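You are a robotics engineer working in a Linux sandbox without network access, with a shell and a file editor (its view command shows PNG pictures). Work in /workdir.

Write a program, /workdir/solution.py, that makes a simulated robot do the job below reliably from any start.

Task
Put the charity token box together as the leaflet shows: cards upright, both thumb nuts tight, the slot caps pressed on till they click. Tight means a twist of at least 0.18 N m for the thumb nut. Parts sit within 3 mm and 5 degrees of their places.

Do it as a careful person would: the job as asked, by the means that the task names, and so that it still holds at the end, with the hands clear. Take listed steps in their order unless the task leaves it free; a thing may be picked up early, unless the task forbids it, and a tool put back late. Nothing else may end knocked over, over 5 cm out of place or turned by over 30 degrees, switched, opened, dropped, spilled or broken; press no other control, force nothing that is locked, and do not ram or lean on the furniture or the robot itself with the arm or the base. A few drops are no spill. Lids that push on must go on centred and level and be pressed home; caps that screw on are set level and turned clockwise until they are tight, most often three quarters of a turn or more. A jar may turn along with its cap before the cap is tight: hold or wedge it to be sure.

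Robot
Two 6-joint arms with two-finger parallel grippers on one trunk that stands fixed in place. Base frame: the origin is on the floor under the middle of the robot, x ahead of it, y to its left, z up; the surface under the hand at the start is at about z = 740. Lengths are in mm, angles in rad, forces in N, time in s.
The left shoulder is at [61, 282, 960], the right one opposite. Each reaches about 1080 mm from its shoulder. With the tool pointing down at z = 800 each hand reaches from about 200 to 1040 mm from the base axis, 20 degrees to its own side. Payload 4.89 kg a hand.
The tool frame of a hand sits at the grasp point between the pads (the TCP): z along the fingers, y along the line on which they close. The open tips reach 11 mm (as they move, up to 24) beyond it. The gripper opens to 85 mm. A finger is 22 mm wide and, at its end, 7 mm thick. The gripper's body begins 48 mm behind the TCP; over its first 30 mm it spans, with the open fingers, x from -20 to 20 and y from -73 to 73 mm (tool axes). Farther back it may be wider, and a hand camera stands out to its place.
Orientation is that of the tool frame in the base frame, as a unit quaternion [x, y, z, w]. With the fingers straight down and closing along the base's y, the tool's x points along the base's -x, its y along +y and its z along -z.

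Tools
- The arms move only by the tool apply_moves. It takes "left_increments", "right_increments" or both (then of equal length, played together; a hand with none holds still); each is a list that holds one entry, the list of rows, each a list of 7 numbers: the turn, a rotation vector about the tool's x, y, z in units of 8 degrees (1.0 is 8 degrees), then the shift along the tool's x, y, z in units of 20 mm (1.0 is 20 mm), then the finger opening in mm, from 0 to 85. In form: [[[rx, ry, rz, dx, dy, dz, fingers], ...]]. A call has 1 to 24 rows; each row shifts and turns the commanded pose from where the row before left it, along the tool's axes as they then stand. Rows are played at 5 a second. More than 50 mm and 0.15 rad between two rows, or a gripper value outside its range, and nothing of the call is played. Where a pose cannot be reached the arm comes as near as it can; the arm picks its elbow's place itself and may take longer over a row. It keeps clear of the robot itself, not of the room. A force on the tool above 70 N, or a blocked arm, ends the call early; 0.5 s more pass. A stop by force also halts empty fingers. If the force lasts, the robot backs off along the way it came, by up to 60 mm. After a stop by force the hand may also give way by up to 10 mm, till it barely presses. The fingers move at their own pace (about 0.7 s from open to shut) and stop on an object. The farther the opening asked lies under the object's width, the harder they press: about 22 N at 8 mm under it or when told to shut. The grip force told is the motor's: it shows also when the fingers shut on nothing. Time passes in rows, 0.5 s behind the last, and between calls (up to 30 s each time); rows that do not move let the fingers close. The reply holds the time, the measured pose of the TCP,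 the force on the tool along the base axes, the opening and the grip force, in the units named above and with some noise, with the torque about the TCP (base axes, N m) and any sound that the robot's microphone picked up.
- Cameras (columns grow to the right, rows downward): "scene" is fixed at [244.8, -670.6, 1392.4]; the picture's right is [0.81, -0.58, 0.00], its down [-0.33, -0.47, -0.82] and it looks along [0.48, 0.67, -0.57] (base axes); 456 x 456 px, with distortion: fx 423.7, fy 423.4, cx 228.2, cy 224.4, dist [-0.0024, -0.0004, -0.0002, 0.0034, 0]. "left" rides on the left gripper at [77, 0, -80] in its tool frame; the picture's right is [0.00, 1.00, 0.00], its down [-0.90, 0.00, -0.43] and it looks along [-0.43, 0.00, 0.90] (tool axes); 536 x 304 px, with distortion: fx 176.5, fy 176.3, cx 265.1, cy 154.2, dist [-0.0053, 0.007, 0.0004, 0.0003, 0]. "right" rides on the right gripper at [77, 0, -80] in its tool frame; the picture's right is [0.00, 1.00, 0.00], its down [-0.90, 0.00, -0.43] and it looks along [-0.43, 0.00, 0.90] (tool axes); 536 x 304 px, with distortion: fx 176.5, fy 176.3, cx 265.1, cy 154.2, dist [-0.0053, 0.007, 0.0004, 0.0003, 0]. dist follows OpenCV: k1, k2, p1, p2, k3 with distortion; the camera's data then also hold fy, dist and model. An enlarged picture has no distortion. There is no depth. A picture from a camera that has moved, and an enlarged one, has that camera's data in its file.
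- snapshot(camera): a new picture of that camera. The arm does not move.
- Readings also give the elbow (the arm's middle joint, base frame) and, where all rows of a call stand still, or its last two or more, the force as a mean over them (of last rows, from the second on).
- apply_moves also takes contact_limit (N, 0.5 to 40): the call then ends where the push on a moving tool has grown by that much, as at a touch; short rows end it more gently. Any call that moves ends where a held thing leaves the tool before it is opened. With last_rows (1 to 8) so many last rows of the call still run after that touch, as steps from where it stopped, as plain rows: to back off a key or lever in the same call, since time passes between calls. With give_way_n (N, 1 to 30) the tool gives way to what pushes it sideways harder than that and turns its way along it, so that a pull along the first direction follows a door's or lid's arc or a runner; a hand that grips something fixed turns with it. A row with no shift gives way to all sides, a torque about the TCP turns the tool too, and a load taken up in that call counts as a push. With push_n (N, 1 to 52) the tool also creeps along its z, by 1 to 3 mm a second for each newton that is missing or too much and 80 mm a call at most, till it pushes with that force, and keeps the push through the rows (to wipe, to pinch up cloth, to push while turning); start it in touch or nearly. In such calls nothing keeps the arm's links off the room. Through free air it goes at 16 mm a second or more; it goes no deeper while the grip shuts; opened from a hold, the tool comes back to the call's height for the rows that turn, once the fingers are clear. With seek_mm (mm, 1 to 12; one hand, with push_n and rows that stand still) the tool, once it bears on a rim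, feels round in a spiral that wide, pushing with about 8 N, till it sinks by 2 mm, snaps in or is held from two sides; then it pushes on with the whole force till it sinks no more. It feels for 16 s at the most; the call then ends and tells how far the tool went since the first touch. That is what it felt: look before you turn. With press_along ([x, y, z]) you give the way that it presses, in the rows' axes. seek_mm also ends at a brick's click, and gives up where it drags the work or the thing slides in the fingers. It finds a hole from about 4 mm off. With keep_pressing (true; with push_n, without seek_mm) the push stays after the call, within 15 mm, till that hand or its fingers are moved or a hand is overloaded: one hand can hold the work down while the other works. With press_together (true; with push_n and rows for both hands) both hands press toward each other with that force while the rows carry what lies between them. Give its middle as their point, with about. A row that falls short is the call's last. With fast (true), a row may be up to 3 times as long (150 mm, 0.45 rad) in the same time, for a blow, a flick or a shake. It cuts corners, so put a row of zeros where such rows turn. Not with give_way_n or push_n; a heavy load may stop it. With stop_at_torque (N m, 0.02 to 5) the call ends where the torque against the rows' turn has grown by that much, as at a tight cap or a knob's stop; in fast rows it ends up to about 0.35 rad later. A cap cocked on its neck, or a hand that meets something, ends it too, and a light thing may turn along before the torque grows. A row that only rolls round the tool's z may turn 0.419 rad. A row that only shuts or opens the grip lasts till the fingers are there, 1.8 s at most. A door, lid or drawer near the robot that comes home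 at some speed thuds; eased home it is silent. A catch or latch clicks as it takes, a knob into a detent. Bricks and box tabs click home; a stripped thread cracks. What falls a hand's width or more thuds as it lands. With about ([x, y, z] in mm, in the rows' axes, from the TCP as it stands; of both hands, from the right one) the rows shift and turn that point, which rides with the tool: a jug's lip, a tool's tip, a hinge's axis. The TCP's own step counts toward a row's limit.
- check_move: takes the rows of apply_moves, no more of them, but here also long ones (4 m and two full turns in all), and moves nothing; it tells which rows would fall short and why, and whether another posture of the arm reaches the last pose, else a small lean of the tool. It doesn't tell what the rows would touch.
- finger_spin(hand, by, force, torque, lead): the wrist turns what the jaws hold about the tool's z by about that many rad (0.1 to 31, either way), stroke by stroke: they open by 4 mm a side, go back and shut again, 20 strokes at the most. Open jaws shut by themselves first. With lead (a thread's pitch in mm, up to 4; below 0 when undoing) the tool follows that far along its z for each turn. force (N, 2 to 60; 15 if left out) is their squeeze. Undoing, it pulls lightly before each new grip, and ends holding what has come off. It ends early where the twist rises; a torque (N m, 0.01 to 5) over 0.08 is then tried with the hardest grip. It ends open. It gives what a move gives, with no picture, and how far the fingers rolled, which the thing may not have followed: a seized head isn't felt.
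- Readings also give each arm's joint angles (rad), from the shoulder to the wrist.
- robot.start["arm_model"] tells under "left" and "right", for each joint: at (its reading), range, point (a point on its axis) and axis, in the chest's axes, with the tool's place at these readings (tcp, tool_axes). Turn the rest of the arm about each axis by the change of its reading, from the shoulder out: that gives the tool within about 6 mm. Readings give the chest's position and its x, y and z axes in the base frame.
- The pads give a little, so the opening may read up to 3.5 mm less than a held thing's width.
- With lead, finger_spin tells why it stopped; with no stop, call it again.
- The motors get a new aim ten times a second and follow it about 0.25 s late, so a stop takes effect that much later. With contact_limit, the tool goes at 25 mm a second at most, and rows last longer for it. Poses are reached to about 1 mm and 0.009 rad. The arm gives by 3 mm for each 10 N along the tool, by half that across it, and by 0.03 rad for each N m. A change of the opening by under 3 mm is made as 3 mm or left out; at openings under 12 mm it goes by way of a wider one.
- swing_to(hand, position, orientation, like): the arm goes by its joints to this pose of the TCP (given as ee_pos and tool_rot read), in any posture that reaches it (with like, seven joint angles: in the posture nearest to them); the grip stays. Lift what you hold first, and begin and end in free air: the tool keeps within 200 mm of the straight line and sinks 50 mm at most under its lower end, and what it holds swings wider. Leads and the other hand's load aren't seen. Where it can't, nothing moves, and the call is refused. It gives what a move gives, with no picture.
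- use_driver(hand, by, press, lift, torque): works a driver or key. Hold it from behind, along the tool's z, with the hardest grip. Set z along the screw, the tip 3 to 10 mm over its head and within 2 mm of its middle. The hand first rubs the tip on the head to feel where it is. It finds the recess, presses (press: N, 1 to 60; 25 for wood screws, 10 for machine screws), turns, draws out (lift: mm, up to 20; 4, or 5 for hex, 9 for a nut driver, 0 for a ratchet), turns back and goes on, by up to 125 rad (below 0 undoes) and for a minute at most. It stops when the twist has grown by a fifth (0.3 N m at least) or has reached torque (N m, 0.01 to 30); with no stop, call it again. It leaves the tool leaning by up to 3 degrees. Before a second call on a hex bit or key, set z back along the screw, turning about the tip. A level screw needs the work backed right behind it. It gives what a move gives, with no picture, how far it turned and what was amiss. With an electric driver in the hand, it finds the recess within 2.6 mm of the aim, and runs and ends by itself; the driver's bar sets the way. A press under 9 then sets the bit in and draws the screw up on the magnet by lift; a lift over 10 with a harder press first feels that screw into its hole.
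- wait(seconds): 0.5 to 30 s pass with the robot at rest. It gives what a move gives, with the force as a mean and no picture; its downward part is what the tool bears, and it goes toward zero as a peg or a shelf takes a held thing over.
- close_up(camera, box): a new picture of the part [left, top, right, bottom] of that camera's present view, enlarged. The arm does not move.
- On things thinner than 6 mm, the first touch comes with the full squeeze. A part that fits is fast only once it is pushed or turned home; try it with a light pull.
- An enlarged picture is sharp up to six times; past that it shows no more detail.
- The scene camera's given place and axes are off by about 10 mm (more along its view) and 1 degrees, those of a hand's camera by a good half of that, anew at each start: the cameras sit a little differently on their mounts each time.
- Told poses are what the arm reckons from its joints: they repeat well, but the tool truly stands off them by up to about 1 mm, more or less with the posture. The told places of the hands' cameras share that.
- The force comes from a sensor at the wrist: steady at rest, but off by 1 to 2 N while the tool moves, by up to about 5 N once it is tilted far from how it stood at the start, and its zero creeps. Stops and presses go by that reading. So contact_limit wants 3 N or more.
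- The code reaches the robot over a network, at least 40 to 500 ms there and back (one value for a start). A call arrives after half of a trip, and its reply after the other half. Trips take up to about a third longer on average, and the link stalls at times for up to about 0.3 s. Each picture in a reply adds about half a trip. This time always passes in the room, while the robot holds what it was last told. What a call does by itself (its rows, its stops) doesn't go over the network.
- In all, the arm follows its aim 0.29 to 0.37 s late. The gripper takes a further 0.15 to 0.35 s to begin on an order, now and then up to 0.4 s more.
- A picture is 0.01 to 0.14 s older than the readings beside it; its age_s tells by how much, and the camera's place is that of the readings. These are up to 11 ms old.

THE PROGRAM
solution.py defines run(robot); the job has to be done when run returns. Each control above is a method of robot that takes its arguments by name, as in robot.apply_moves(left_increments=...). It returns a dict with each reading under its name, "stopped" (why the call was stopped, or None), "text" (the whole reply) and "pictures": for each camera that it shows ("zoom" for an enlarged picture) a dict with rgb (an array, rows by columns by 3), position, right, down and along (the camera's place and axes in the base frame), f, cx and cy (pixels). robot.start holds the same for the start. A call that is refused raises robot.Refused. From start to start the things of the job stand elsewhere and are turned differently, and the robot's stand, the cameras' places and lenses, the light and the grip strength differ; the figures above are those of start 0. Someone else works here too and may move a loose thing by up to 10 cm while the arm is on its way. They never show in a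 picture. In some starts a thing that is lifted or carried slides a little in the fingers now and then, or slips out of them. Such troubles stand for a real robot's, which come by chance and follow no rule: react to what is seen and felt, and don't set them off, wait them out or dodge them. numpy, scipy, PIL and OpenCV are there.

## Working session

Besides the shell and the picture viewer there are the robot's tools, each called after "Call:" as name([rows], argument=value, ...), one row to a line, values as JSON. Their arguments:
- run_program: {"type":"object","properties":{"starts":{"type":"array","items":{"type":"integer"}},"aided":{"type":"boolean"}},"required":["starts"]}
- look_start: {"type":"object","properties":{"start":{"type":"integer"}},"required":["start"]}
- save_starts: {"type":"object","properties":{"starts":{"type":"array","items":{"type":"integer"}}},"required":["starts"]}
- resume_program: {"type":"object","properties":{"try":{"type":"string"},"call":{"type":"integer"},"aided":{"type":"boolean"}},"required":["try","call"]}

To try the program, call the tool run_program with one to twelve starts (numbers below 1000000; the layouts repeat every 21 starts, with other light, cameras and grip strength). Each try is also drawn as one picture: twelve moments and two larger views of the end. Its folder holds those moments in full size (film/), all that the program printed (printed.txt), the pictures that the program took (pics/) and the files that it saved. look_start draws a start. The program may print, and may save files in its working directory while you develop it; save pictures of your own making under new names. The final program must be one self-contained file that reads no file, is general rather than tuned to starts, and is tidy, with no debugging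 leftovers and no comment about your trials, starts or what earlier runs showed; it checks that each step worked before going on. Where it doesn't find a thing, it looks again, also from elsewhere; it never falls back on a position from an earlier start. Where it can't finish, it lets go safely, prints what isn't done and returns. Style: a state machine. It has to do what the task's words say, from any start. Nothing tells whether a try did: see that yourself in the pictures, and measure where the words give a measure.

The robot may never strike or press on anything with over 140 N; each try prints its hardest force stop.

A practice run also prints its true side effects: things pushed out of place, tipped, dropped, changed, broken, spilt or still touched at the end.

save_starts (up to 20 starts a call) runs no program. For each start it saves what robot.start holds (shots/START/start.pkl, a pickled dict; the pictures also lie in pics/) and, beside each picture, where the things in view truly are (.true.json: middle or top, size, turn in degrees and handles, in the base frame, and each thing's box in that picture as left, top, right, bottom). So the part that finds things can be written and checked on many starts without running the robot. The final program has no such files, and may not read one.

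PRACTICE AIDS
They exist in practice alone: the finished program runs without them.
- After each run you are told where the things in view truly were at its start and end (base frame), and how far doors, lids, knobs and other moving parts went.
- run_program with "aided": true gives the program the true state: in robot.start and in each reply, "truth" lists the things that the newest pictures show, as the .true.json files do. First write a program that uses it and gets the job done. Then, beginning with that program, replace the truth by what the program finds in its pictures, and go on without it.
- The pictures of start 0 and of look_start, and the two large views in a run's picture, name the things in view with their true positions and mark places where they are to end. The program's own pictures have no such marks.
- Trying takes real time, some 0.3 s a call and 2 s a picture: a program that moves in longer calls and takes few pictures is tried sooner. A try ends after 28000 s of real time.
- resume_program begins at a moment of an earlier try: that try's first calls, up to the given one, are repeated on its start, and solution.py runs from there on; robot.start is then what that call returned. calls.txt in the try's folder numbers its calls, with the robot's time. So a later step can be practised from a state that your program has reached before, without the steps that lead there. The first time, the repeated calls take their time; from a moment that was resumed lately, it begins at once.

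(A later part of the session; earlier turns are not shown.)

```bash
cd /workdir/dev; cat src/p3_shapes.py
```

```text
# ------------------------------------------------------------------------------------- parts

# A colour is told by the logarithms of red over green, blue over green and brightness, each less
# the bare table's. Its tint weighs log R, G, B so that it falls by about 1 at the part's edge.
COLOURS = {
    "table": (lambda r, b, v: (abs(r) < 0.06) & (abs(b) < 0.07) & (v > -0.5), None),
    "green": (lambda r, b, v: (r < -0.24) & (b < 0.2) & (v < -0.35), (-2.5, 2.5, 0)),
    "red": (lambda r, b, v: r > 0.4, (1.2, -1.2, 0)),
    "yellow": (lambda r, b, v: b < -0.35, (0.3, 0.9, -1.2)),
    "blue": (lambda r, b, v: (r < -0.22) & (b > 0.33), (-0.5, -0.7, 1.2)),
    "black": (lambda r, b, v: (abs(r) < 0.18) & (abs(b - 0.15) < 0.2) & (v < -0.5), (-1.2, 0, 0)),
    "white": (lambda r, b, v: (b - r > 0.09) & (r > -0.11) & (v > 0), (0, 0, 3.0)),
    "clear": (lambda r, b, v: (abs(r + 0.16) < 0.09) & (b > 0.04) & (abs(v + 0.23) < 0.32),
              (-2.0, -4.0, 6.0)),
}
OPENING = (-0.6, -0.6, -0.6)    # tint of a slot or hole, which is darker than what is round it


@dataclass(eq=False)
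class Contour:
    """A closed edge in a part's frame: the silhouette of the points, or a loop on one face."""
    points: np.ndarray
    face: int = 0               # 1 for a loop on the top, -1 for one on the underside
    sign: int = 1               # -1 where the part's colour is outside the loop
    tint: tuple = None          # the part's own if left out
    beside: np.ndarray = None   # corners of a piece outside whose silhouette alone it shows


@dataclass(frozen=True)
class Hold:
    """A way to take a part between the jaws."""
    width: float
    depth: float                # height on the lying part down to which the fingers go
    offset: float = 0.0         # along x
    yaw: float = 0.0            # 0: the jaws close along y
    lying: Pose = Pose()        # the part in the frame in which these are measured
    gap: float = 18.0           # how much wider than the part the jaws open to take it
    parting: float = 10.0       # and to leave it


@dataclass(eq=False)
class Shape:
    """A kind of part. Its frame has the origin in the middle of its underside."""
    outline: np.ndarray
    height: float
    contours: list
    holds: tuple = ()
    any_yaw: bool = False       # else it fits its place only one way or half a turn from that
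    lean: float = 0.0           # how far the tool may lean when it sets the part in
    entry: float = 0.0          # height over its seat at which it can first touch
    play: float = 2.8           # height over its seat within which it has surely gone in
    rest: float = 0.0           # height over the table at which it waits

    @property
    def corners(self):
        return prism(self.outline, 0, self.height)

    @cached_property
    def points(self):
        """Points all through the part."""
        rim = np.vstack([np.linspace(a, b, int(np.linalg.norm(b - a) / 15) + 1, endpoint=False)
                         for a, b in zip(self.outline, np.roll(self.outline, 1, axis=0))])
        return prism(np.r_[rim, rim / 2], 0, self.height / 2, self.height)

    @property
    def middle(self):
        return self.height / 2 * UP

    @property
    def round(self):
        return np.ptp(np.linalg.norm(self.outline, axis=1)) < 0.1 and len(self.outline) > 4

    @property
    def yaws(self):
        """At how many yaws round the part a hold is tried."""
        return 24 if self.round else 2

    def turned(self, by):
        """The pose after a turn about its middle."""
        return Pose(self.middle, turn(by)) @ Pose(-self.middle)


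ROW = {"blue": -68.0, "yellow": 0.0, "red": 68.0}   # places along the base, as on the leaflet
STUDS = {"left": -135.0, "right": 135.0}
TUBE_LINE, CARD_LINE = 18.0, -44.0                  # places across the base
FLOOR, RIM, SHOULDER, STUD_TIP = 17.8, 27.5, 116.0, 139.0       # heights on the base

PLATE_OUTLINE = np.array([[149, 14], [106, 30.5], [-106, 30.5], [-149, 14],
                          [-149, -14], [-106, -30.5], [106, -30.5], [149, -14]])
KNURL = np.r_[prism(circle(13.0), 5), prism(circle(13.85), 6, 16), prism(circle(13.5), 17)]
FLANGE = np.r_[prism(circle(28.5), 6.5, 18), prism(circle(27.7), 19)]
ON_ITS_FACE = Pose([0, 25, 2], turn([np.pi / 2, 0, 0]))
UPTURNED = turn([0, np.pi, 0])

BASE = Shape(oblong(300, 120), FLOOR, [Contour(prism(oblong(300, 120), 3, 16.4))])
SOCKETS = Shape(BASE.outline, FLOOR, BASE.contours + [
    Contour(prism(circle(25.8, x, TUBE_LINE), RIM), face=1, tint=(-1.2, -1.2, -1.2))
    for x in ROW.values()])
BASE_SOLIDS = ([BASE.corners]
               + [prism(circle(30, x, TUBE_LINE), RIM) for x in ROW.values()]
               + [prism(oblong(60, 14, x, CARD_LINE), RIM) for x in ROW.values()]
               + [prism(circle(7, x, TUBE_LINE), STUD_TIP) for x in STUDS.values()])
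AROUND_BOX = prism(oblong(350, 170), 10)
RACK = Shape(oblong(40, 116), 16, [Contour(prism(oblong(40, 116), 1, 16))])
CARD = Shape(oblong(50, 4), 50, [Contour(prism(oblong(50, 4), 0, 50))],
             holds=(Hold(4, 24), *(Hold(50, 0.5, 0, k * np.pi / 2, ON_ITS_FACE, gap=8, parting=6)
                                   for k in range(4))),
             lean=deg(56), entry=9, rest=5)
TUBE = Shape(circle(25), 102.6, [Contour(prism(circle(25), 0, 102.6))],
             holds=(Hold(50, 70),), any_yaw=True, lean=deg(16), entry=10)
PLATE = Shape(PLATE_OUTLINE, 12,
              [Contour(prism(PLATE_OUTLINE, 12), face=1)]
              + [Contour(prism(circle(radius, x), 12), face=1, sign=-1)
                 for radius, places in ((26.1, ROW), (3.6, STUDS)) for x in places.values()],
              holds=(Hold(61, 2.8), Hold(20, 2.8, 34, np.pi / 2), Hold(20, 2.8, -34, np.pi / 2)),
              lean=deg(21), entry=STUD_TIP - SHOULDER)
NUT = Shape(circle(13.9), 17,
            [Contour(KNURL), Contour(prism(circle(7.5), 0, 5), beside=KNURL),
             Contour(prism(circle(3.15), 17), face=1, tint=OPENING),
             Contour(prism(circle(3.15), 0), face=-1, tint=OPENING)],
            holds=(Hold(27.5, 4.5), Hold(27.5, 2.8), Hold(27.5, 2, lying=Pose(17 * UP, UPTURNED))),
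            any_yaw=True, lean=deg(1), entry=11, play=8)
CAP = Shape(circle(28.5), 19,
            [Contour(FLANGE), Contour(prism(circle(23), 0, 6.5), beside=FLANGE),
             Contour(prism(oblong(31.5, 3.6), 19), face=1, tint=OPENING),
             Contour(prism(oblong(31.5, 3.6), 0), face=-1, tint=OPENING)],
            holds=(Hold(57, 8.5), Hold(57, 3), Hold(57, 2, lying=Pose(19 * UP, UPTURNED))),
            lean=deg(16), entry=5.5)


@dataclass(eq=False)
class Part:
    shape: Shape
    colour: str
    pose: Pose = None       # None while it is lost

    @property
    def middle(self):
        return self.pose(self.shape.middle)

    @property
    def corners(self):
        return self.pose(self.shape.corners)

    def is_like(self, other):
        return (self.shape, self.colour) == (other.shape, other.colour)


@dataclass(eq=False)
class Place:
    """Where a part belongs."""
    name: str
    shape: Shape
    colour: str
    seat: Pose              # in the frame of the box's base
    part: Part = None
    done: bool = False
    fault: str = "is not in its place"
    tries: int = 0
    misses: int = 0         # insertions that did not go deep enough


def leaflet():
    """The places in the order in which they are filled."""
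    top = SHOULDER + PLATE.height
    return ([Place(f"{colour} card", CARD, colour, Pose([x, CARD_LINE, FLOOR]))
             for colour, x in ROW.items()]
            + [Place(f"tube behind the {colour} card", TUBE, "clear", Pose([x, TUBE_LINE, FLOOR]))
               for colour, x in reversed(ROW.items())]
            + [Place("top plate", PLATE, "white", Pose([0, TUBE_LINE, SHOULDER]))]
            + [Place(f"{side} thumb nut", NUT, "black", Pose([x, TUBE_LINE, top]))
               for side, x in STUDS.items()]
            + [Place(f"{colour} cap", CAP, colour, Pose([x, TUBE_LINE, top - CAP.entry]))
               for colour, x in ROW.items()])
```

```bash
cd /workdir/dev; cat src/p4_vision.py
```

```text
# ------------------------------------------------------------------------------------ vision

CELL = 2.0      # side of a cell in maps of the table, whose rows run along y and columns along x
MAP_SIZE = (int((AREA[1] - AREA[0]) / CELL), int((AREA[3] - AREA[2]) / CELL))
MAP_ORIGIN = np.array([AREA[0], AREA[2]])


def fill(image, corners, value):
    corners = np.clip(corners[hull(corners)], -1e4, 1e4)
    cv2.fillConvexPoly(image, np.int32(np.round(corners * 16)), value, shift=4)


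def disc(radius):
    return cv2.getStructuringElement(cv2.MORPH_ELLIPSE, (2 * int(radius) + 1,) * 2)


def sample(image, pixels):
    pixels = np.float32(pixels)
    return cv2.remap(image, pixels[..., 0], pixels[..., 1], cv2.INTER_LINEAR,
                     borderMode=cv2.BORDER_REPLICATE)


class View:
    """An enlarged picture of a hand camera."""

    def __init__(self, arm, picture):
        self.arm, self.tool, self.opening = arm, arm.pose, arm.read("opening")
        self.rgb = np.float32(picture["rgb"])
        axes = np.transpose([picture["right"], picture["down"], picture["along"]])
        self.told = Pose(picture["position"], turn(rotvec(axes)))
        self.f = picture["f"]
        self.centre = np.array([picture["cx"], picture["cy"]]) - 0.5
        self.free = self.unhidden()
        self.tones = None

    @property
    def camera(self):
        return self.told @ self.arm.mount

    def project(self, points):
        rays = self.camera.inverse()(points)
        return rays[..., :2] / np.maximum(rays[..., 2:], 1) * self.f + self.centre

    def scale(self, points):
        """Pixels to a millimetre at the points."""
        return self.f / np.maximum(self.camera.inverse()(points)[..., 2], 20)

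    def shows(self, point):
        return sample(self.free, self.project(point)[None, None])[0, 0] > 0.9

    def unhidden(self):
        """1 where the picture is not taken up by the hand itself."""
        free = np.ones(self.rgb.shape[:2], np.float32)
        for ranges in finger_blocks(self.opening) + BODY_BLOCKS[:2]:
            fill(free, self.project(self.tool(block(*ranges))), 0)
        free[[0, -1]] = free[:, [0, -1]] = 0
        return cv2.erode(free, disc(3 + self.f / 100))

    def without(self, solids):
        """The same view with what the solids cover left out."""
        view, covered = copy(self), np.zeros_like(self.free)
        for corners in solids:
            fill(covered, self.project(corners), 1)
        view.free = self.free * (1 - cv2.dilate(covered, disc(5)))
        return view

    def from_above(self, image, height):
        """The image as a map of the level at that height."""
        axes = self.camera.R.T
        origin = axes @ (np.r_[MAP_ORIGIN, height] - self.camera.p)
        lens = np.array([[self.f, 0, self.centre[0]], [0, self.f, self.centre[1]], [0, 0, 1]])
        return cv2.warpPerspective(image, lens @ np.c_[axes[:, :2] * CELL, origin], MAP_SIZE,
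                                   flags=cv2.INTER_LINEAR | cv2.WARP_INVERSE_MAP)

    def mask(self, colour):
        """1 where the picture has the colour."""
        if self.tones is None:
            r, g, b = np.log(cv2.GaussianBlur(self.rgb, (0, 0), 1) + 6).transpose(2, 0, 1)
            tones = np.dstack([r - g, b - g, (r + g + b) / 3])
            spots = self.project(block(range(660, 1080, 8), range(-500, 560, 8), [TABLE]))[None]
            table = sample(tones, spots)[sample(self.free, spots) > 0.9]
            if len(table):
                warm = table[:, 0] - table[:, 1]
                tones -= np.median(table[abs(warm - np.percentile(warm, 70)) < 0.06], axis=0)
            self.tones = tones.transpose(2, 0, 1)
        mask = np.uint8(COLOURS[colour][0](*self.tones))
        if colour in ("clear", "white"):    # the table shows through tubes and the plate's holes
            mask = cv2.morphologyEx(cv2.morphologyEx(mask, cv2.MORPH_OPEN, disc(1)),
                                    cv2.MORPH_CLOSE, disc(self.f / 14))
        return np.float32(mask)

    def trace(self, contour, pose):
        """The contour's points in sight, their outward normals and how many points it has."""
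        corners = contour.points
        if not contour.face:
            corners = corners[hull(self.project(pose(corners)))]
        corners = np.r_[corners, corners[:1]]
        pixels = self.project(pose(corners))
        sides = np.diff(pixels, axis=0)
        lengths = np.linalg.norm(sides, axis=1) + 1e-9
        run = np.r_[0, np.cumsum(lengths)]
        count = int(np.clip(run[-1] / 5, 8, 300))
        at = (np.arange(count) + 0.5) * run[-1] / count
        side = np.searchsorted(run, at) - 1
        share = ((at - run[side]) / lengths[side])[:, None]
        points = corners[side] * (1 - share) + corners[side + 1] * share
        winding = np.sign(cv2.contourArea(np.float32(pixels), oriented=True))
        normals = sides[side, ::-1] * [1, -1] / lengths[side, None] * winding * contour.sign
        view = self if contour.beside is None else self.without([pose(contour.beside)])
        seen = sample(view.free, self.project(pose(points))[None])[0] > 0.9
        if contour.face:
            sight = pose.inverse()(self.camera.p) - points
            seen &= contour.face * sight[:, 2] > 0.25 * np.linalg.norm(sight, axis=1)
        return points[seen], normals[seen], count

    def edges(self, pixels, normals, tint, reach):
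        """Where the tint falls off along each normal within reach, and whether it does."""
        offsets = np.arange(-np.ceil(reach) - 4, np.ceil(reach) + 4.1, 0.5)
        lines = pixels[:, None] + offsets[:, None] * normals[:, None]
        aside = (normals[:, ::-1] * [1.3, -1.3])[:, None]
        profile = np.mean([sample(self.rgb, lines + k * aside) for k in (-1, 0, 1)], axis=0)
        fall = -8 * ndimage.gaussian_filter1d(np.log(profile + 6) @ tint, 2.5, axis=1, order=1)
        each = np.arange(len(pixels))
        near = np.where(abs(offsets) <= reach, 1 - 0.5 * (offsets / reach) ** 2, 0)
        rough = np.argmax(np.sqrt(np.maximum(fall, 0)) * near, axis=1)
        slope = ndimage.gaussian_filter1d(profile, 2, axis=1, order=1)
        change = np.einsum("nsc,nc->ns", slope, slope[each, rough])
        window = abs(np.arange(len(offsets)) - rough[:, None]) <= 4
        peak = np.clip(np.argmax(np.where(window, change, -np.inf), axis=1), 1, len(offsets) - 2)
        before, top, after = (change[each, peak + k] for k in (-1, 0, 1))
        bend = np.minimum(before - 2 * top + after, -1e-9)
        shift = offsets[peak] + np.clip(0.25 * (before - after) / bend, -0.5, 0.5)
        found = (fall[each, rough] > 0.22) & (top >= before) & (top >= after)
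        return pixels + shift[:, None] * normals, found


SURE = 0.5                                      # share of matching contour that confirms a fit
ON_TABLE = (30, 30, 0.05, 1e-4, 1e-4, 0.3)      # how far shifts and turns may be off in a fit
FREE = (10, 10, 10, 0.3, 0.3, 0.3)


def level(shift):
    """The slack for a level part of the box whose ends may be off by that much."""
    return shift, shift, 0.05, 1e-4, 1e-4, shift / 150


def fit(views, shape, colour, guess, reach, slack=ON_TABLE, frame=None, calibrate=None):
    """Moves the guess till the shape's contours lie on the pictures' edges.

    The edges are sought up to `reach` mm away. `slack` holds the spread of the guess along and
    about the axes of `frame`. With an arm as `calibrate`, its camera's mount is fitted as well.
    Returns the pose and the share of the contours in sight that found an edge.
    """
    frame = frame or Pose(guess.p)
    slack = np.r_[slack, [15, 15, 15, 0.02, 0.02, 0.02] if calibrate else []]
    local, mount = frame.inverse() @ guess, calibrate.mount if calibrate else None

    def posed(x):
        change = x * slack
        if calibrate:
            calibrate.mount = mount @ Pose(change[6:9], turn(change[9:]))
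        return frame @ Pose(change[:3], turn(change[3:6])) @ local

    def misses(x):
        pose = posed(x)
        return np.concatenate([np.sum((view.project(pose(points)) - edges) * normals, axis=1)
                               for view, points, edges, normals in matches])

    x = np.zeros(len(slack))
    for distance in (reach, reach, reach / 2, reach / 4, 0, 0):
        pose, matches, found, scales, whole = posed(x), [], [], [], 0
        for view in views:
            traces = [view.trace(contour, pose) for contour in shape.contours]
            if any(len(points) for points, _, _ in traces):
                whole += sum(count for _, _, count in traces)
            for contour, (points, normals, _) in zip(shape.contours, traces):
                if len(points):
                    scale = view.scale(pose(points))
                    edges, good = view.edges(view.project(pose(points)), normals,
                                             contour.tint or COLOURS[colour][1],
                                             np.clip(distance * scale.mean(), 3, 50))
                    matches.append((view, points, edges, normals))
                    found.append(good)
                    scales.append(scale)
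        if not matches:
            return guess, 0.0
        found, scales = np.concatenate(found), np.concatenate(scales)
        spread = np.hypot(0.5, 0.2 * scales)
        for width in (distance / 2, distance / 4, distance / 8):
            miss = misses(x)
            slopes = np.transpose([misses(x + 1e-3 * e) - miss for e in np.eye(len(x))]) / 1e-3
            weight = found / (1 + (miss / np.hypot(spread, width * scales)) ** 2) ** 2
            weighted = slopes.T * weight / (2 * spread) ** 2
            x -= np.linalg.solve(weighted @ slopes + np.eye(len(x)), weighted @ miss + x)
    return posed(x), np.sum(found & (abs(misses(x)) < 2.5 * spread)) / max(len(found), 0.3 * whole)


def footprint(views, colour, heights):
    """A map of where the views show the colour at all the heights, and one of what they see."""
    hits = seen = 0
    for view in views:
        mask = view.mask(colour)
        visible = np.min([view.from_above(view.free, z) for z in heights], axis=0) > 0.9
        hits += visible * np.min([view.from_above(mask, z) for z in heights], axis=0)
        seen += visible
    return np.float32(hits / np.maximum(seen, 1)), np.float32(seen > 0)


def table_top(views):
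    """A map of the table top."""
    bare = np.uint8(footprint(views, "table", [TABLE])[0] > 0.6)
    labels, count = ndimage.label(cv2.morphologyEx(bare, cv2.MORPH_OPEN, disc(4)))
    table = np.zeros_like(bare)
    if count:
        largest = 1 + np.argmax(np.bincount(labels.ravel())[1:])
        fill(table, np.argwhere(labels == largest)[:, ::-1], 1)
    return table > 0


def likely_places(views, on_table, shape, colour, count=6):
    """The places on the table where the colour best fills the shape's outline, best first."""
    low = max(shape.rest + 0.2 * shape.height, 20 * (shape is CARD))
    hits, seen = footprint(views, colour, TABLE + np.array([low, shape.rest + 0.9 * shape.height]))
    radius = np.linalg.norm(shape.outline, axis=1).max()
    half = int(radius / CELL) + 8
    left, top, width, height = cv2.boundingRect(np.uint8(on_table & (hits > 0.3)))
    if not width:
        return []
    corner = np.maximum([left - 8, top - 8], 0)
    crop = np.s_[corner[1]:top + height + 8, corner[0]:left + width + 8]
    hits, seen = (hits * on_table)[crop], seen[crop]
    yaws = [0.0] if shape.round else np.linspace(0, np.pi, 30, endpoint=False)
    best, best_yaw = np.zeros(hits.shape), np.zeros(hits.shape)
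    for yaw in yaws:
        inside = np.zeros((2 * half + 1,) * 2, np.uint8)
        fill(inside, shape.outline @ spin(yaw)[:2, :2].T / CELL + half, 1)
        around = cv2.dilate(inside, disc(6)) - cv2.dilate(inside, disc(2))
        means = []
        for stencil in (np.float32(inside), np.float32(around)):
            total, sight = (cv2.filter2D(image, -1, stencil / stencil.sum(),
                                         borderType=cv2.BORDER_CONSTANT) for image in (hits, seen))
            means.append(total / np.maximum(sight, 0.7))
        score = means[0] - means[1]
        best_yaw[score > best] = yaw
        best = np.maximum(best, score)
    places = []
    while len(places) < count and best.max() > 0.15:
        row, column = np.unravel_index(np.argmax(best), best.shape)
        middle = MAP_ORIGIN + CELL * (corner + [column, row])
        places.append(Pose([*middle, TABLE + shape.rest], spin(best_yaw[row, column])))
        cv2.circle(best, (int(column), int(row)), int(min(1.2 * radius, 50) / CELL), 0, -1)
    return places


def darkness(views, pose, points):
    """How dark the views are where they see these points of a part."""
    spots = [(view, view.project(pose(points))[None]) for view in views]
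    return -np.average([sample(view.rgb, at).max(axis=-1) for view, at in spots],
                       weights=[sample(view.free, at) + 1e-6 for view, at in spots])


def print_on_top(views, pose):
    """How much more print a card shows where its text should be than where it should be blank."""
    heights, ink = [24, 26, 28, 37, 39, 41, *range(7, 18, 2)], 0
    for view in views:
        sight = pose.inverse()(view.camera.p)
        facing = sight[1] / np.linalg.norm(sight)
        lines = block(range(-17, 18), [2 * np.sign(facing)], heights).reshape(35, -1, 3)
        at = view.project(pose(lines))
        steps = np.abs(np.diff(np.log(sample(view.rgb, at) + 6), axis=0)).sum(axis=-1)
        ink += abs(facing) * np.sum(steps * sample(view.free, at)[1:], axis=0)
    return ink[:6].sum() - ink[6:].sum()


def oriented(views, shape, pose):
    """The pose, turned so that the shape's slots or print lie where the pictures show them."""
    if shape is CAP:
        slot = block(range(-14, 15, 2), [0], [CAP.height * (pose.R[2, 2] > 0)])
        rating, turns = partial(darkness, points=slot), np.outer(deg(range(0, 180, 4)), UP)
    elif shape is BASE:
        slots = block(np.add.outer([*ROW.values()], range(-20, 21, 4)).flat, [CARD_LINE], [RIM - 2])
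        rating, turns = partial(darkness, points=slots), [0 * UP, np.pi * UP]
    elif shape is CARD:
        rating, turns = print_on_top, np.outer(range(4), [0, np.pi / 2, 0])
    else:
        return pose
    return max((pose @ shape.turned(by) for by in turns), key=partial(rating, views))


def find(views, table, shape, colour):
    """All the poses at which the views show such a part standing on the table, surest first."""
    found = []
    for guess in likely_places(views, table, shape, colour):
        pose, _ = fit(views, shape, colour, guess, 10)
        pose = pose if shape is CARD else oriented(views, shape, pose)
        found.append(fit(views, shape, colour, pose, 3))
    return [pose for pose, support in sorted(found, key=lambda f: -f[1]) if support >= SURE]


def refit(views, part, reach):
    """The part's pose and its support, where it has at most been pushed a little."""
    endless = part.shape.any_yaw and abs(part.pose.R[2, 2]) > 0.9
    return fit(views, part.shape, part.colour, part.pose, reach,
               (*ON_TABLE[:5], 1e-4 if endless else 0.3), Pose(part.middle))


def patches(views, where, part, height):
    """The patches of the part's colour at a height: their places and the share of its size."""
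    hits = footprint(views, part.colour, [height + 10])[0] * where
    labels, count = ndimage.label(cv2.morphologyEx(np.uint8(hits > 0.25), cv2.MORPH_OPEN, disc(1)))
    numbers = range(1, count + 1)
    size = 0.7 * part.shape.height * np.ptp(part.shape.outline) / CELL ** 2
    return [(np.r_[MAP_ORIGIN + CELL * np.flip(middle), height], area / size)
            for middle, area in zip(ndimage.center_of_mass(hits ** 3, labels, numbers),
                                    ndimage.sum(hits ** 2, labels, numbers)) if area > 0.1 * size]


def tumbled(views, shape, colour, near, seed):
    """The pose near a point, at any attitude, that best fills the colour's patches."""
    random, count = np.random.default_rng(seed), 2400
    rim = shape.corners[::4 if shape.round else 1] - shape.middle
    points = np.r_[0.95 * rim, 0.8 * rim, 0.5 * rim]
    masks = [cv2.GaussianBlur((2 * view.mask(colour) - 1) * view.free, (0, 0), 2) for view in views]
    p = near + random.uniform([-25, -25, 0], [25, 25, 60], (count, 3))
    R = Rotation.from_quat(random.normal(size=(count, 4))).as_matrix()
    if shape is PLATE:
        R = turn(np.outer(random.uniform(0, np.pi, count), UP))
    for scatter in np.geomspace(12, 1, 9):
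        world = points @ R.transpose(0, 2, 1) + p[:, None]
        score = 0
        for view, mask in zip(views, masks):
            pixels = view.project(world)
            about = (pixels - pixels.mean(axis=1, keepdims=True)) / view.scale(p)[:, None, None]
            area = np.sqrt(np.abs(np.linalg.det(about.transpose(0, 2, 1) @ about)))
            score = score + area * sample(mask, pixels).mean(axis=1)
        score[world[..., 2].min(axis=1) < TABLE - 3] = -np.inf
        best = np.argsort(-score)[np.arange(count) % 80]
        noise = random.normal(size=(2, count, 3)) * np.linspace(0, scatter, count)[:, None]
        p = p[best] + noise[0] / 2
        R = turn(noise[1] / np.linalg.norm(rim, axis=1).max()) @ R[best]
    return Pose(p[0], R[0]) @ Pose(-shape.middle)


def settled(shape, pose):
    """The pose, laid squarely on the table where it nearly lies so."""
    ups = [UP] + ([pose.R[2] * [1, 1, 0]] if shape.round else [*np.eye(3)[:2]])
    by = min((swing(pose.R @ up * side, UP) for up in ups for side in (1, -1) if up @ up > 0.5),
             key=np.linalg.norm)
    level = pose @ shape.turned(by @ pose.R)
    gap = level(shape.corners)[:, 2].min() - TABLE
    return level.raised(-gap) if np.linalg.norm(by) < deg(6) and gap < 2.5 else pose


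def find_fallen(views, table, shape, colour, near):
    """The pose of a part near a point however it lies, and its support."""
    guesses = find(views, table, shape, colour)[:1]
    for seed in range(2):
        rough = tumbled(views, shape, colour, near, seed)
        ways = [rough, rough @ shape.turned([np.pi, 0, 0])]
        if shape not in (NUT, CAP):     # the others' contours are the same either way up
            ways = [min(ways, key=lambda way: way.tilt)]
        if shape.round:
            ways += [way @ shape.turned(swing(UP, np.sign(way.R[2, 2]) * way.R[2])) for way in ways]
        guesses += ways
    found = []
    for pose in guesses:
        for reach in (8, 3):
            pose, support = fit(views, shape, colour, oriented(views, shape, pose), reach, FREE,
                                Pose(pose(shape.middle)))
        sunk = pose(shape.corners)[:, 2].min() < TABLE - 4
        found.append((settled(shape, pose), support - 0.2 * sunk))
    return max(found, key=lambda f: f[1])
```

```bash
cd /workdir/dev; cat src/p5_plan.py
```

```text
# ---------------------------------------------------------------------------------- planning

LEANS = deg(np.arange(-55, 56, 5))      # of the tool on a part, about its closing axis
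MOST_LEAN = deg(63)                     # of the tool from straight down


def cells(points):
    """Row and column in the maps of the table for points."""
    index = np.int32(np.round((points[..., :2] - MAP_ORIGIN) / CELL))
    return np.clip(index[..., 1], 0, MAP_SIZE[1] - 1), np.clip(index[..., 0], 0, MAP_SIZE[0] - 1)


class Relief:
    """How high things stand on the table, and how near to them an arm would come."""

    MARGINS = ((14, 4.0), (8, 8.0), (4, 25.0), (2, np.inf))     # a gap, the cost of having less

    def __init__(self, table, ground, solids):
        self.table, self.heights = table, ground.copy()
        for corners in sorted(solids, key=lambda c: c[:, 2].max()):
            fill(self.heights, (corners[:, :2] - MAP_ORIGIN) / CELL, corners[:, 2].max())
        self.widened = cache(lambda gap: cv2.dilate(self.heights, disc(gap / CELL)))

    def headroom(self, points, gap):
        """How far the points are above all that is within the gap beside them."""
        return np.min(points[..., 2] - self.widened(gap)[cells(points)], axis=-1)

    def wrist_headroom(self, arm, p, R):
        joints = arm.posture(p, R)[0]
        chain = [*joints, joints[2] + 0.3 * (arm.shoulder - joints[2])]
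        return self.headroom(np.stack([a + t * (b - a) for a, b in zip(chain, chain[1:])
                                       for t in np.linspace(0, 1, 7)], axis=-2), 46) - 48

    def hand_cost(self, points):
        return sum(np.where(self.headroom(points, gap) < min(gap - 2, 2), cost, 0)
                   for gap, cost in self.MARGINS)

    def free_spots(self, shape, lying):
        """Poses on bare table with room for the part lying so, the roomiest and nearest first."""
        room = CELL * ndimage.distance_transform_edt(self.table & (self.heights <= TABLE))
        middles = block(range(600, 900, 20), range(-440, 560, 20), [TABLE])
        distances = np.hypot(middles[:, 0] - 600, 0.6 * middles[:, 1])
        spots = []
        for yaw in range(0, 360 if lying.tilt else 1 if shape.round else 180, 30):
            pose = Pose(-lying(shape.corners)[:, 2].min() * UP, spin(deg(yaw))) @ lying
            gaps = room[cells(pose(shape.points) + middles[:, None])].min(axis=1)
            costs = np.where(gaps >= 22, distances - 4 * np.minimum(gaps, 60), np.inf)
            while np.isfinite(costs.min()):
                middle = middles[costs.argmin()]
                spots.append((costs.min(), pose.shifted(middle)))
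                costs[np.linalg.norm(middles - middle, axis=1) < 45] = np.inf
        return [pose for _, pose in sorted(spots, key=lambda spot: spot[0])]

    def low_route(self, arm, goal):
        """Poses that take a load to the goal close over the table, round or over what is tall."""
        start, body = arm.pose, np.r_[hand_points(round(arm.read("opening"))), arm.load]
        inland = cv2.erode(np.uint8(self.table), disc(50 / CELL))
        routes = []
        for bow in (0, 0.1, -0.1, 0.2, -0.2, 0.35, -0.35, 0.5, -0.5):
            tools = [start] + arm.between(start, goal, 20, bow)
            apart = np.maximum(abs(np.subtract.outer(*[range(len(tools))] * 2)) - 1, 0)
            for _ in range(2):      # a change of height may change the lean
                needed = [tool.p[2] + 25 - min(self.headroom(tool(body), 14),
                                               self.wrist_headroom(arm, tool.p, tool.R) + 10)
                          for tool in tools]
                needed[-1] = max(needed[-1], goal.p[2])
                ramps = np.max(needed - 30 * apart, axis=1)
                heights = np.minimum(np.maximum.accumulate(ramps),
                                     np.maximum.accumulate(ramps[::-1])[::-1])
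                tools = [arm.eased(tool.raised(z - tool.p[2])) for tool, z in zip(tools, heights)]
            cost = sum(tool(arm.load)[:, 2].min() - TABLE + 40 + 200 * (not inland[cells(tool.p)])
                       + 100 * (arm.stretch(tool.p, tool.R) > arm.STRETCH - 3) for tool in tools)
            routes.append((cost, tools))
        tools = min(routes, key=lambda route: route[0])[1]
        return arm.between(start, tools[0], 15) + tools[1:] + arm.between(tools[-1], goal, 20)


@cache
def grips(shape, hold):
    """Tool poses in the part's frame as p and R by lean and yaw, and what each lean costs."""
    height = hold.lying(shape.corners)[:, 2].max()
    frames = [Pose(R=spin(2 * np.pi * k / shape.yaws)) @ hold.lying.inverse()
              @ Pose([hold.offset, 0, 0], spin(hold.yaw)) for k in range(shape.yaws)]
    poses, costs = [], []
    for lean in LEANS:
        tip = hold.depth + 11 * abs(np.sin(lean))
        covered = np.clip(height - tip, 0, 35 * np.cos(lean))
        R = turn([0, -lean, 0]) @ DOWN
        tool = Pose([covered / 2 * np.tan(lean), 0, tip] - fingertip(hold.width) * R[:, 2], R)
        poses.append([frame @ tool for frame in frames])
        costs.append([3 * max(0, 10 - covered) + abs(hold.offset)])
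    return (np.array([[pose.p for pose in row] for row in poses]),
            np.array([[pose.R for pose in row] for row in poses]), np.array(costs))


def lean_of(R):
    return np.arccos(np.clip(-R[..., 2, 2], -1, 1))


@dataclass
class Plan:
    cost: float
    arm: Arm
    part: Part
    hold: Hold
    grip: Pose      # the tool in the part's frame
    turn: Pose      # the part in the frame of its goal, by its symmetry
    goal: Pose
    place: Place    # None where the part only goes to a free spot


class Planner:
    """Chooses the arm and the grip that take a part from where it is to a goal."""

    def __init__(self, arms, relief, part, failed=()):
        self.arms, self.relief, self.part, self.failed = arms, relief, part, failed
        picks = {(arm, hold): self.costs(arm, hold, part.pose, hold.gap, 12)
                 for arm in arms for hold in part.shape.holds}
        self.picks = {way: costs for way, costs in picks.items() if np.isfinite(costs).any()}

    def costs(self, arm, hold, pose, gap, lift):
        """What it costs the arm to have each of the grips on the part there; inf where it can't."""
        p, R, _ = grips(self.part.shape, hold)
        p, R = pose(p), pose.R @ R
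        stretch = np.maximum(arm.stretch(p, R), arm.stretch(p + lift * UP, R))
        roll, lean = abs(arm.posture(p, R)[1]), lean_of(R)
        wrist = self.relief.wrist_headroom(arm, p, R)
        costs = (np.degrees(lean) / 2 + roll + np.maximum(20 - wrist, 0) / 2
                 + stretch / 200 + np.maximum(stretch - arm.STRETCH + 12, 0) / 3)
        for tool in self.failed:
            costs += 40 * ((np.linalg.norm(p - tool.p, axis=-1) < 20)
                           & (np.linalg.norm(R - tool.R, axis=(-2, -1)) < 0.5))
        able = (stretch <= arm.STRETCH) & (roll <= arm.ROLL) & (lean <= MOST_LEAN) & (wrist >= 0)
        fingers = hand_points(hold.width)
        hand = np.r_[hand_points(hold.width + gap), fingers[fingers[:, 2] > 0]]
        costs[able] += self.relief.hand_cost(hand @ R[able].transpose(0, 2, 1) + p[able][:, None])
        return np.where(able, costs, np.inf)

    def towards(self, goal, place=None):
        """The cheapest plan that takes the part straight to the goal, if there is any."""
        shape, best = self.part.shape, None
        for (arm, hold), pick in self.picks.items():
            p, R, weakness = grips(shape, hold)
            leave = self.costs(arm, hold, goal, hold.parting, 12 + shape.entry * bool(place))
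            if place:
                leave[lean_of(R) > shape.lean] = np.inf
            for k in range(0, shape.yaws, 1 if shape.any_yaw or not place else shape.yaws // 2):
                total = pick + weakness + np.roll(leave, -k, axis=1)
                at = np.unravel_index(np.argmin(total), total.shape)
                if total[at] < (best.cost if best else np.inf):
                    best = Plan(total[at], arm, self.part, hold, Pose(p[at], R[at]),
                                Pose(R=spin(2 * np.pi * k / shape.yaws)), goal, place)
        return best

    def relay(self, goal, place):
        """A plan to a free spot from which the goal can be reached, or to tip up what is upturned."""
        shape, colour = self.part.shape, self.part.colour
        upturned = shape in (NUT, CAP) and self.part.pose.tilt > deg(100)
        attitudes = [ON_ITS_FACE] if shape is CARD else [
            shape.turned([0, deg(tilt), 0]) for tilt in ((0, 75, 90) if upturned else (0,))]
        for lying in attitudes if self.picks else []:
            for spot in self.relief.free_spots(shape, lying)[:100]:
                plan = self.towards(spot)
                if plan and (upturned and lying.tilt or Planner(
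                        self.arms, self.relief, Part(shape, colour, spot @ plan.turn)
                ).towards(goal, place)):
                    return plan
        return None
```

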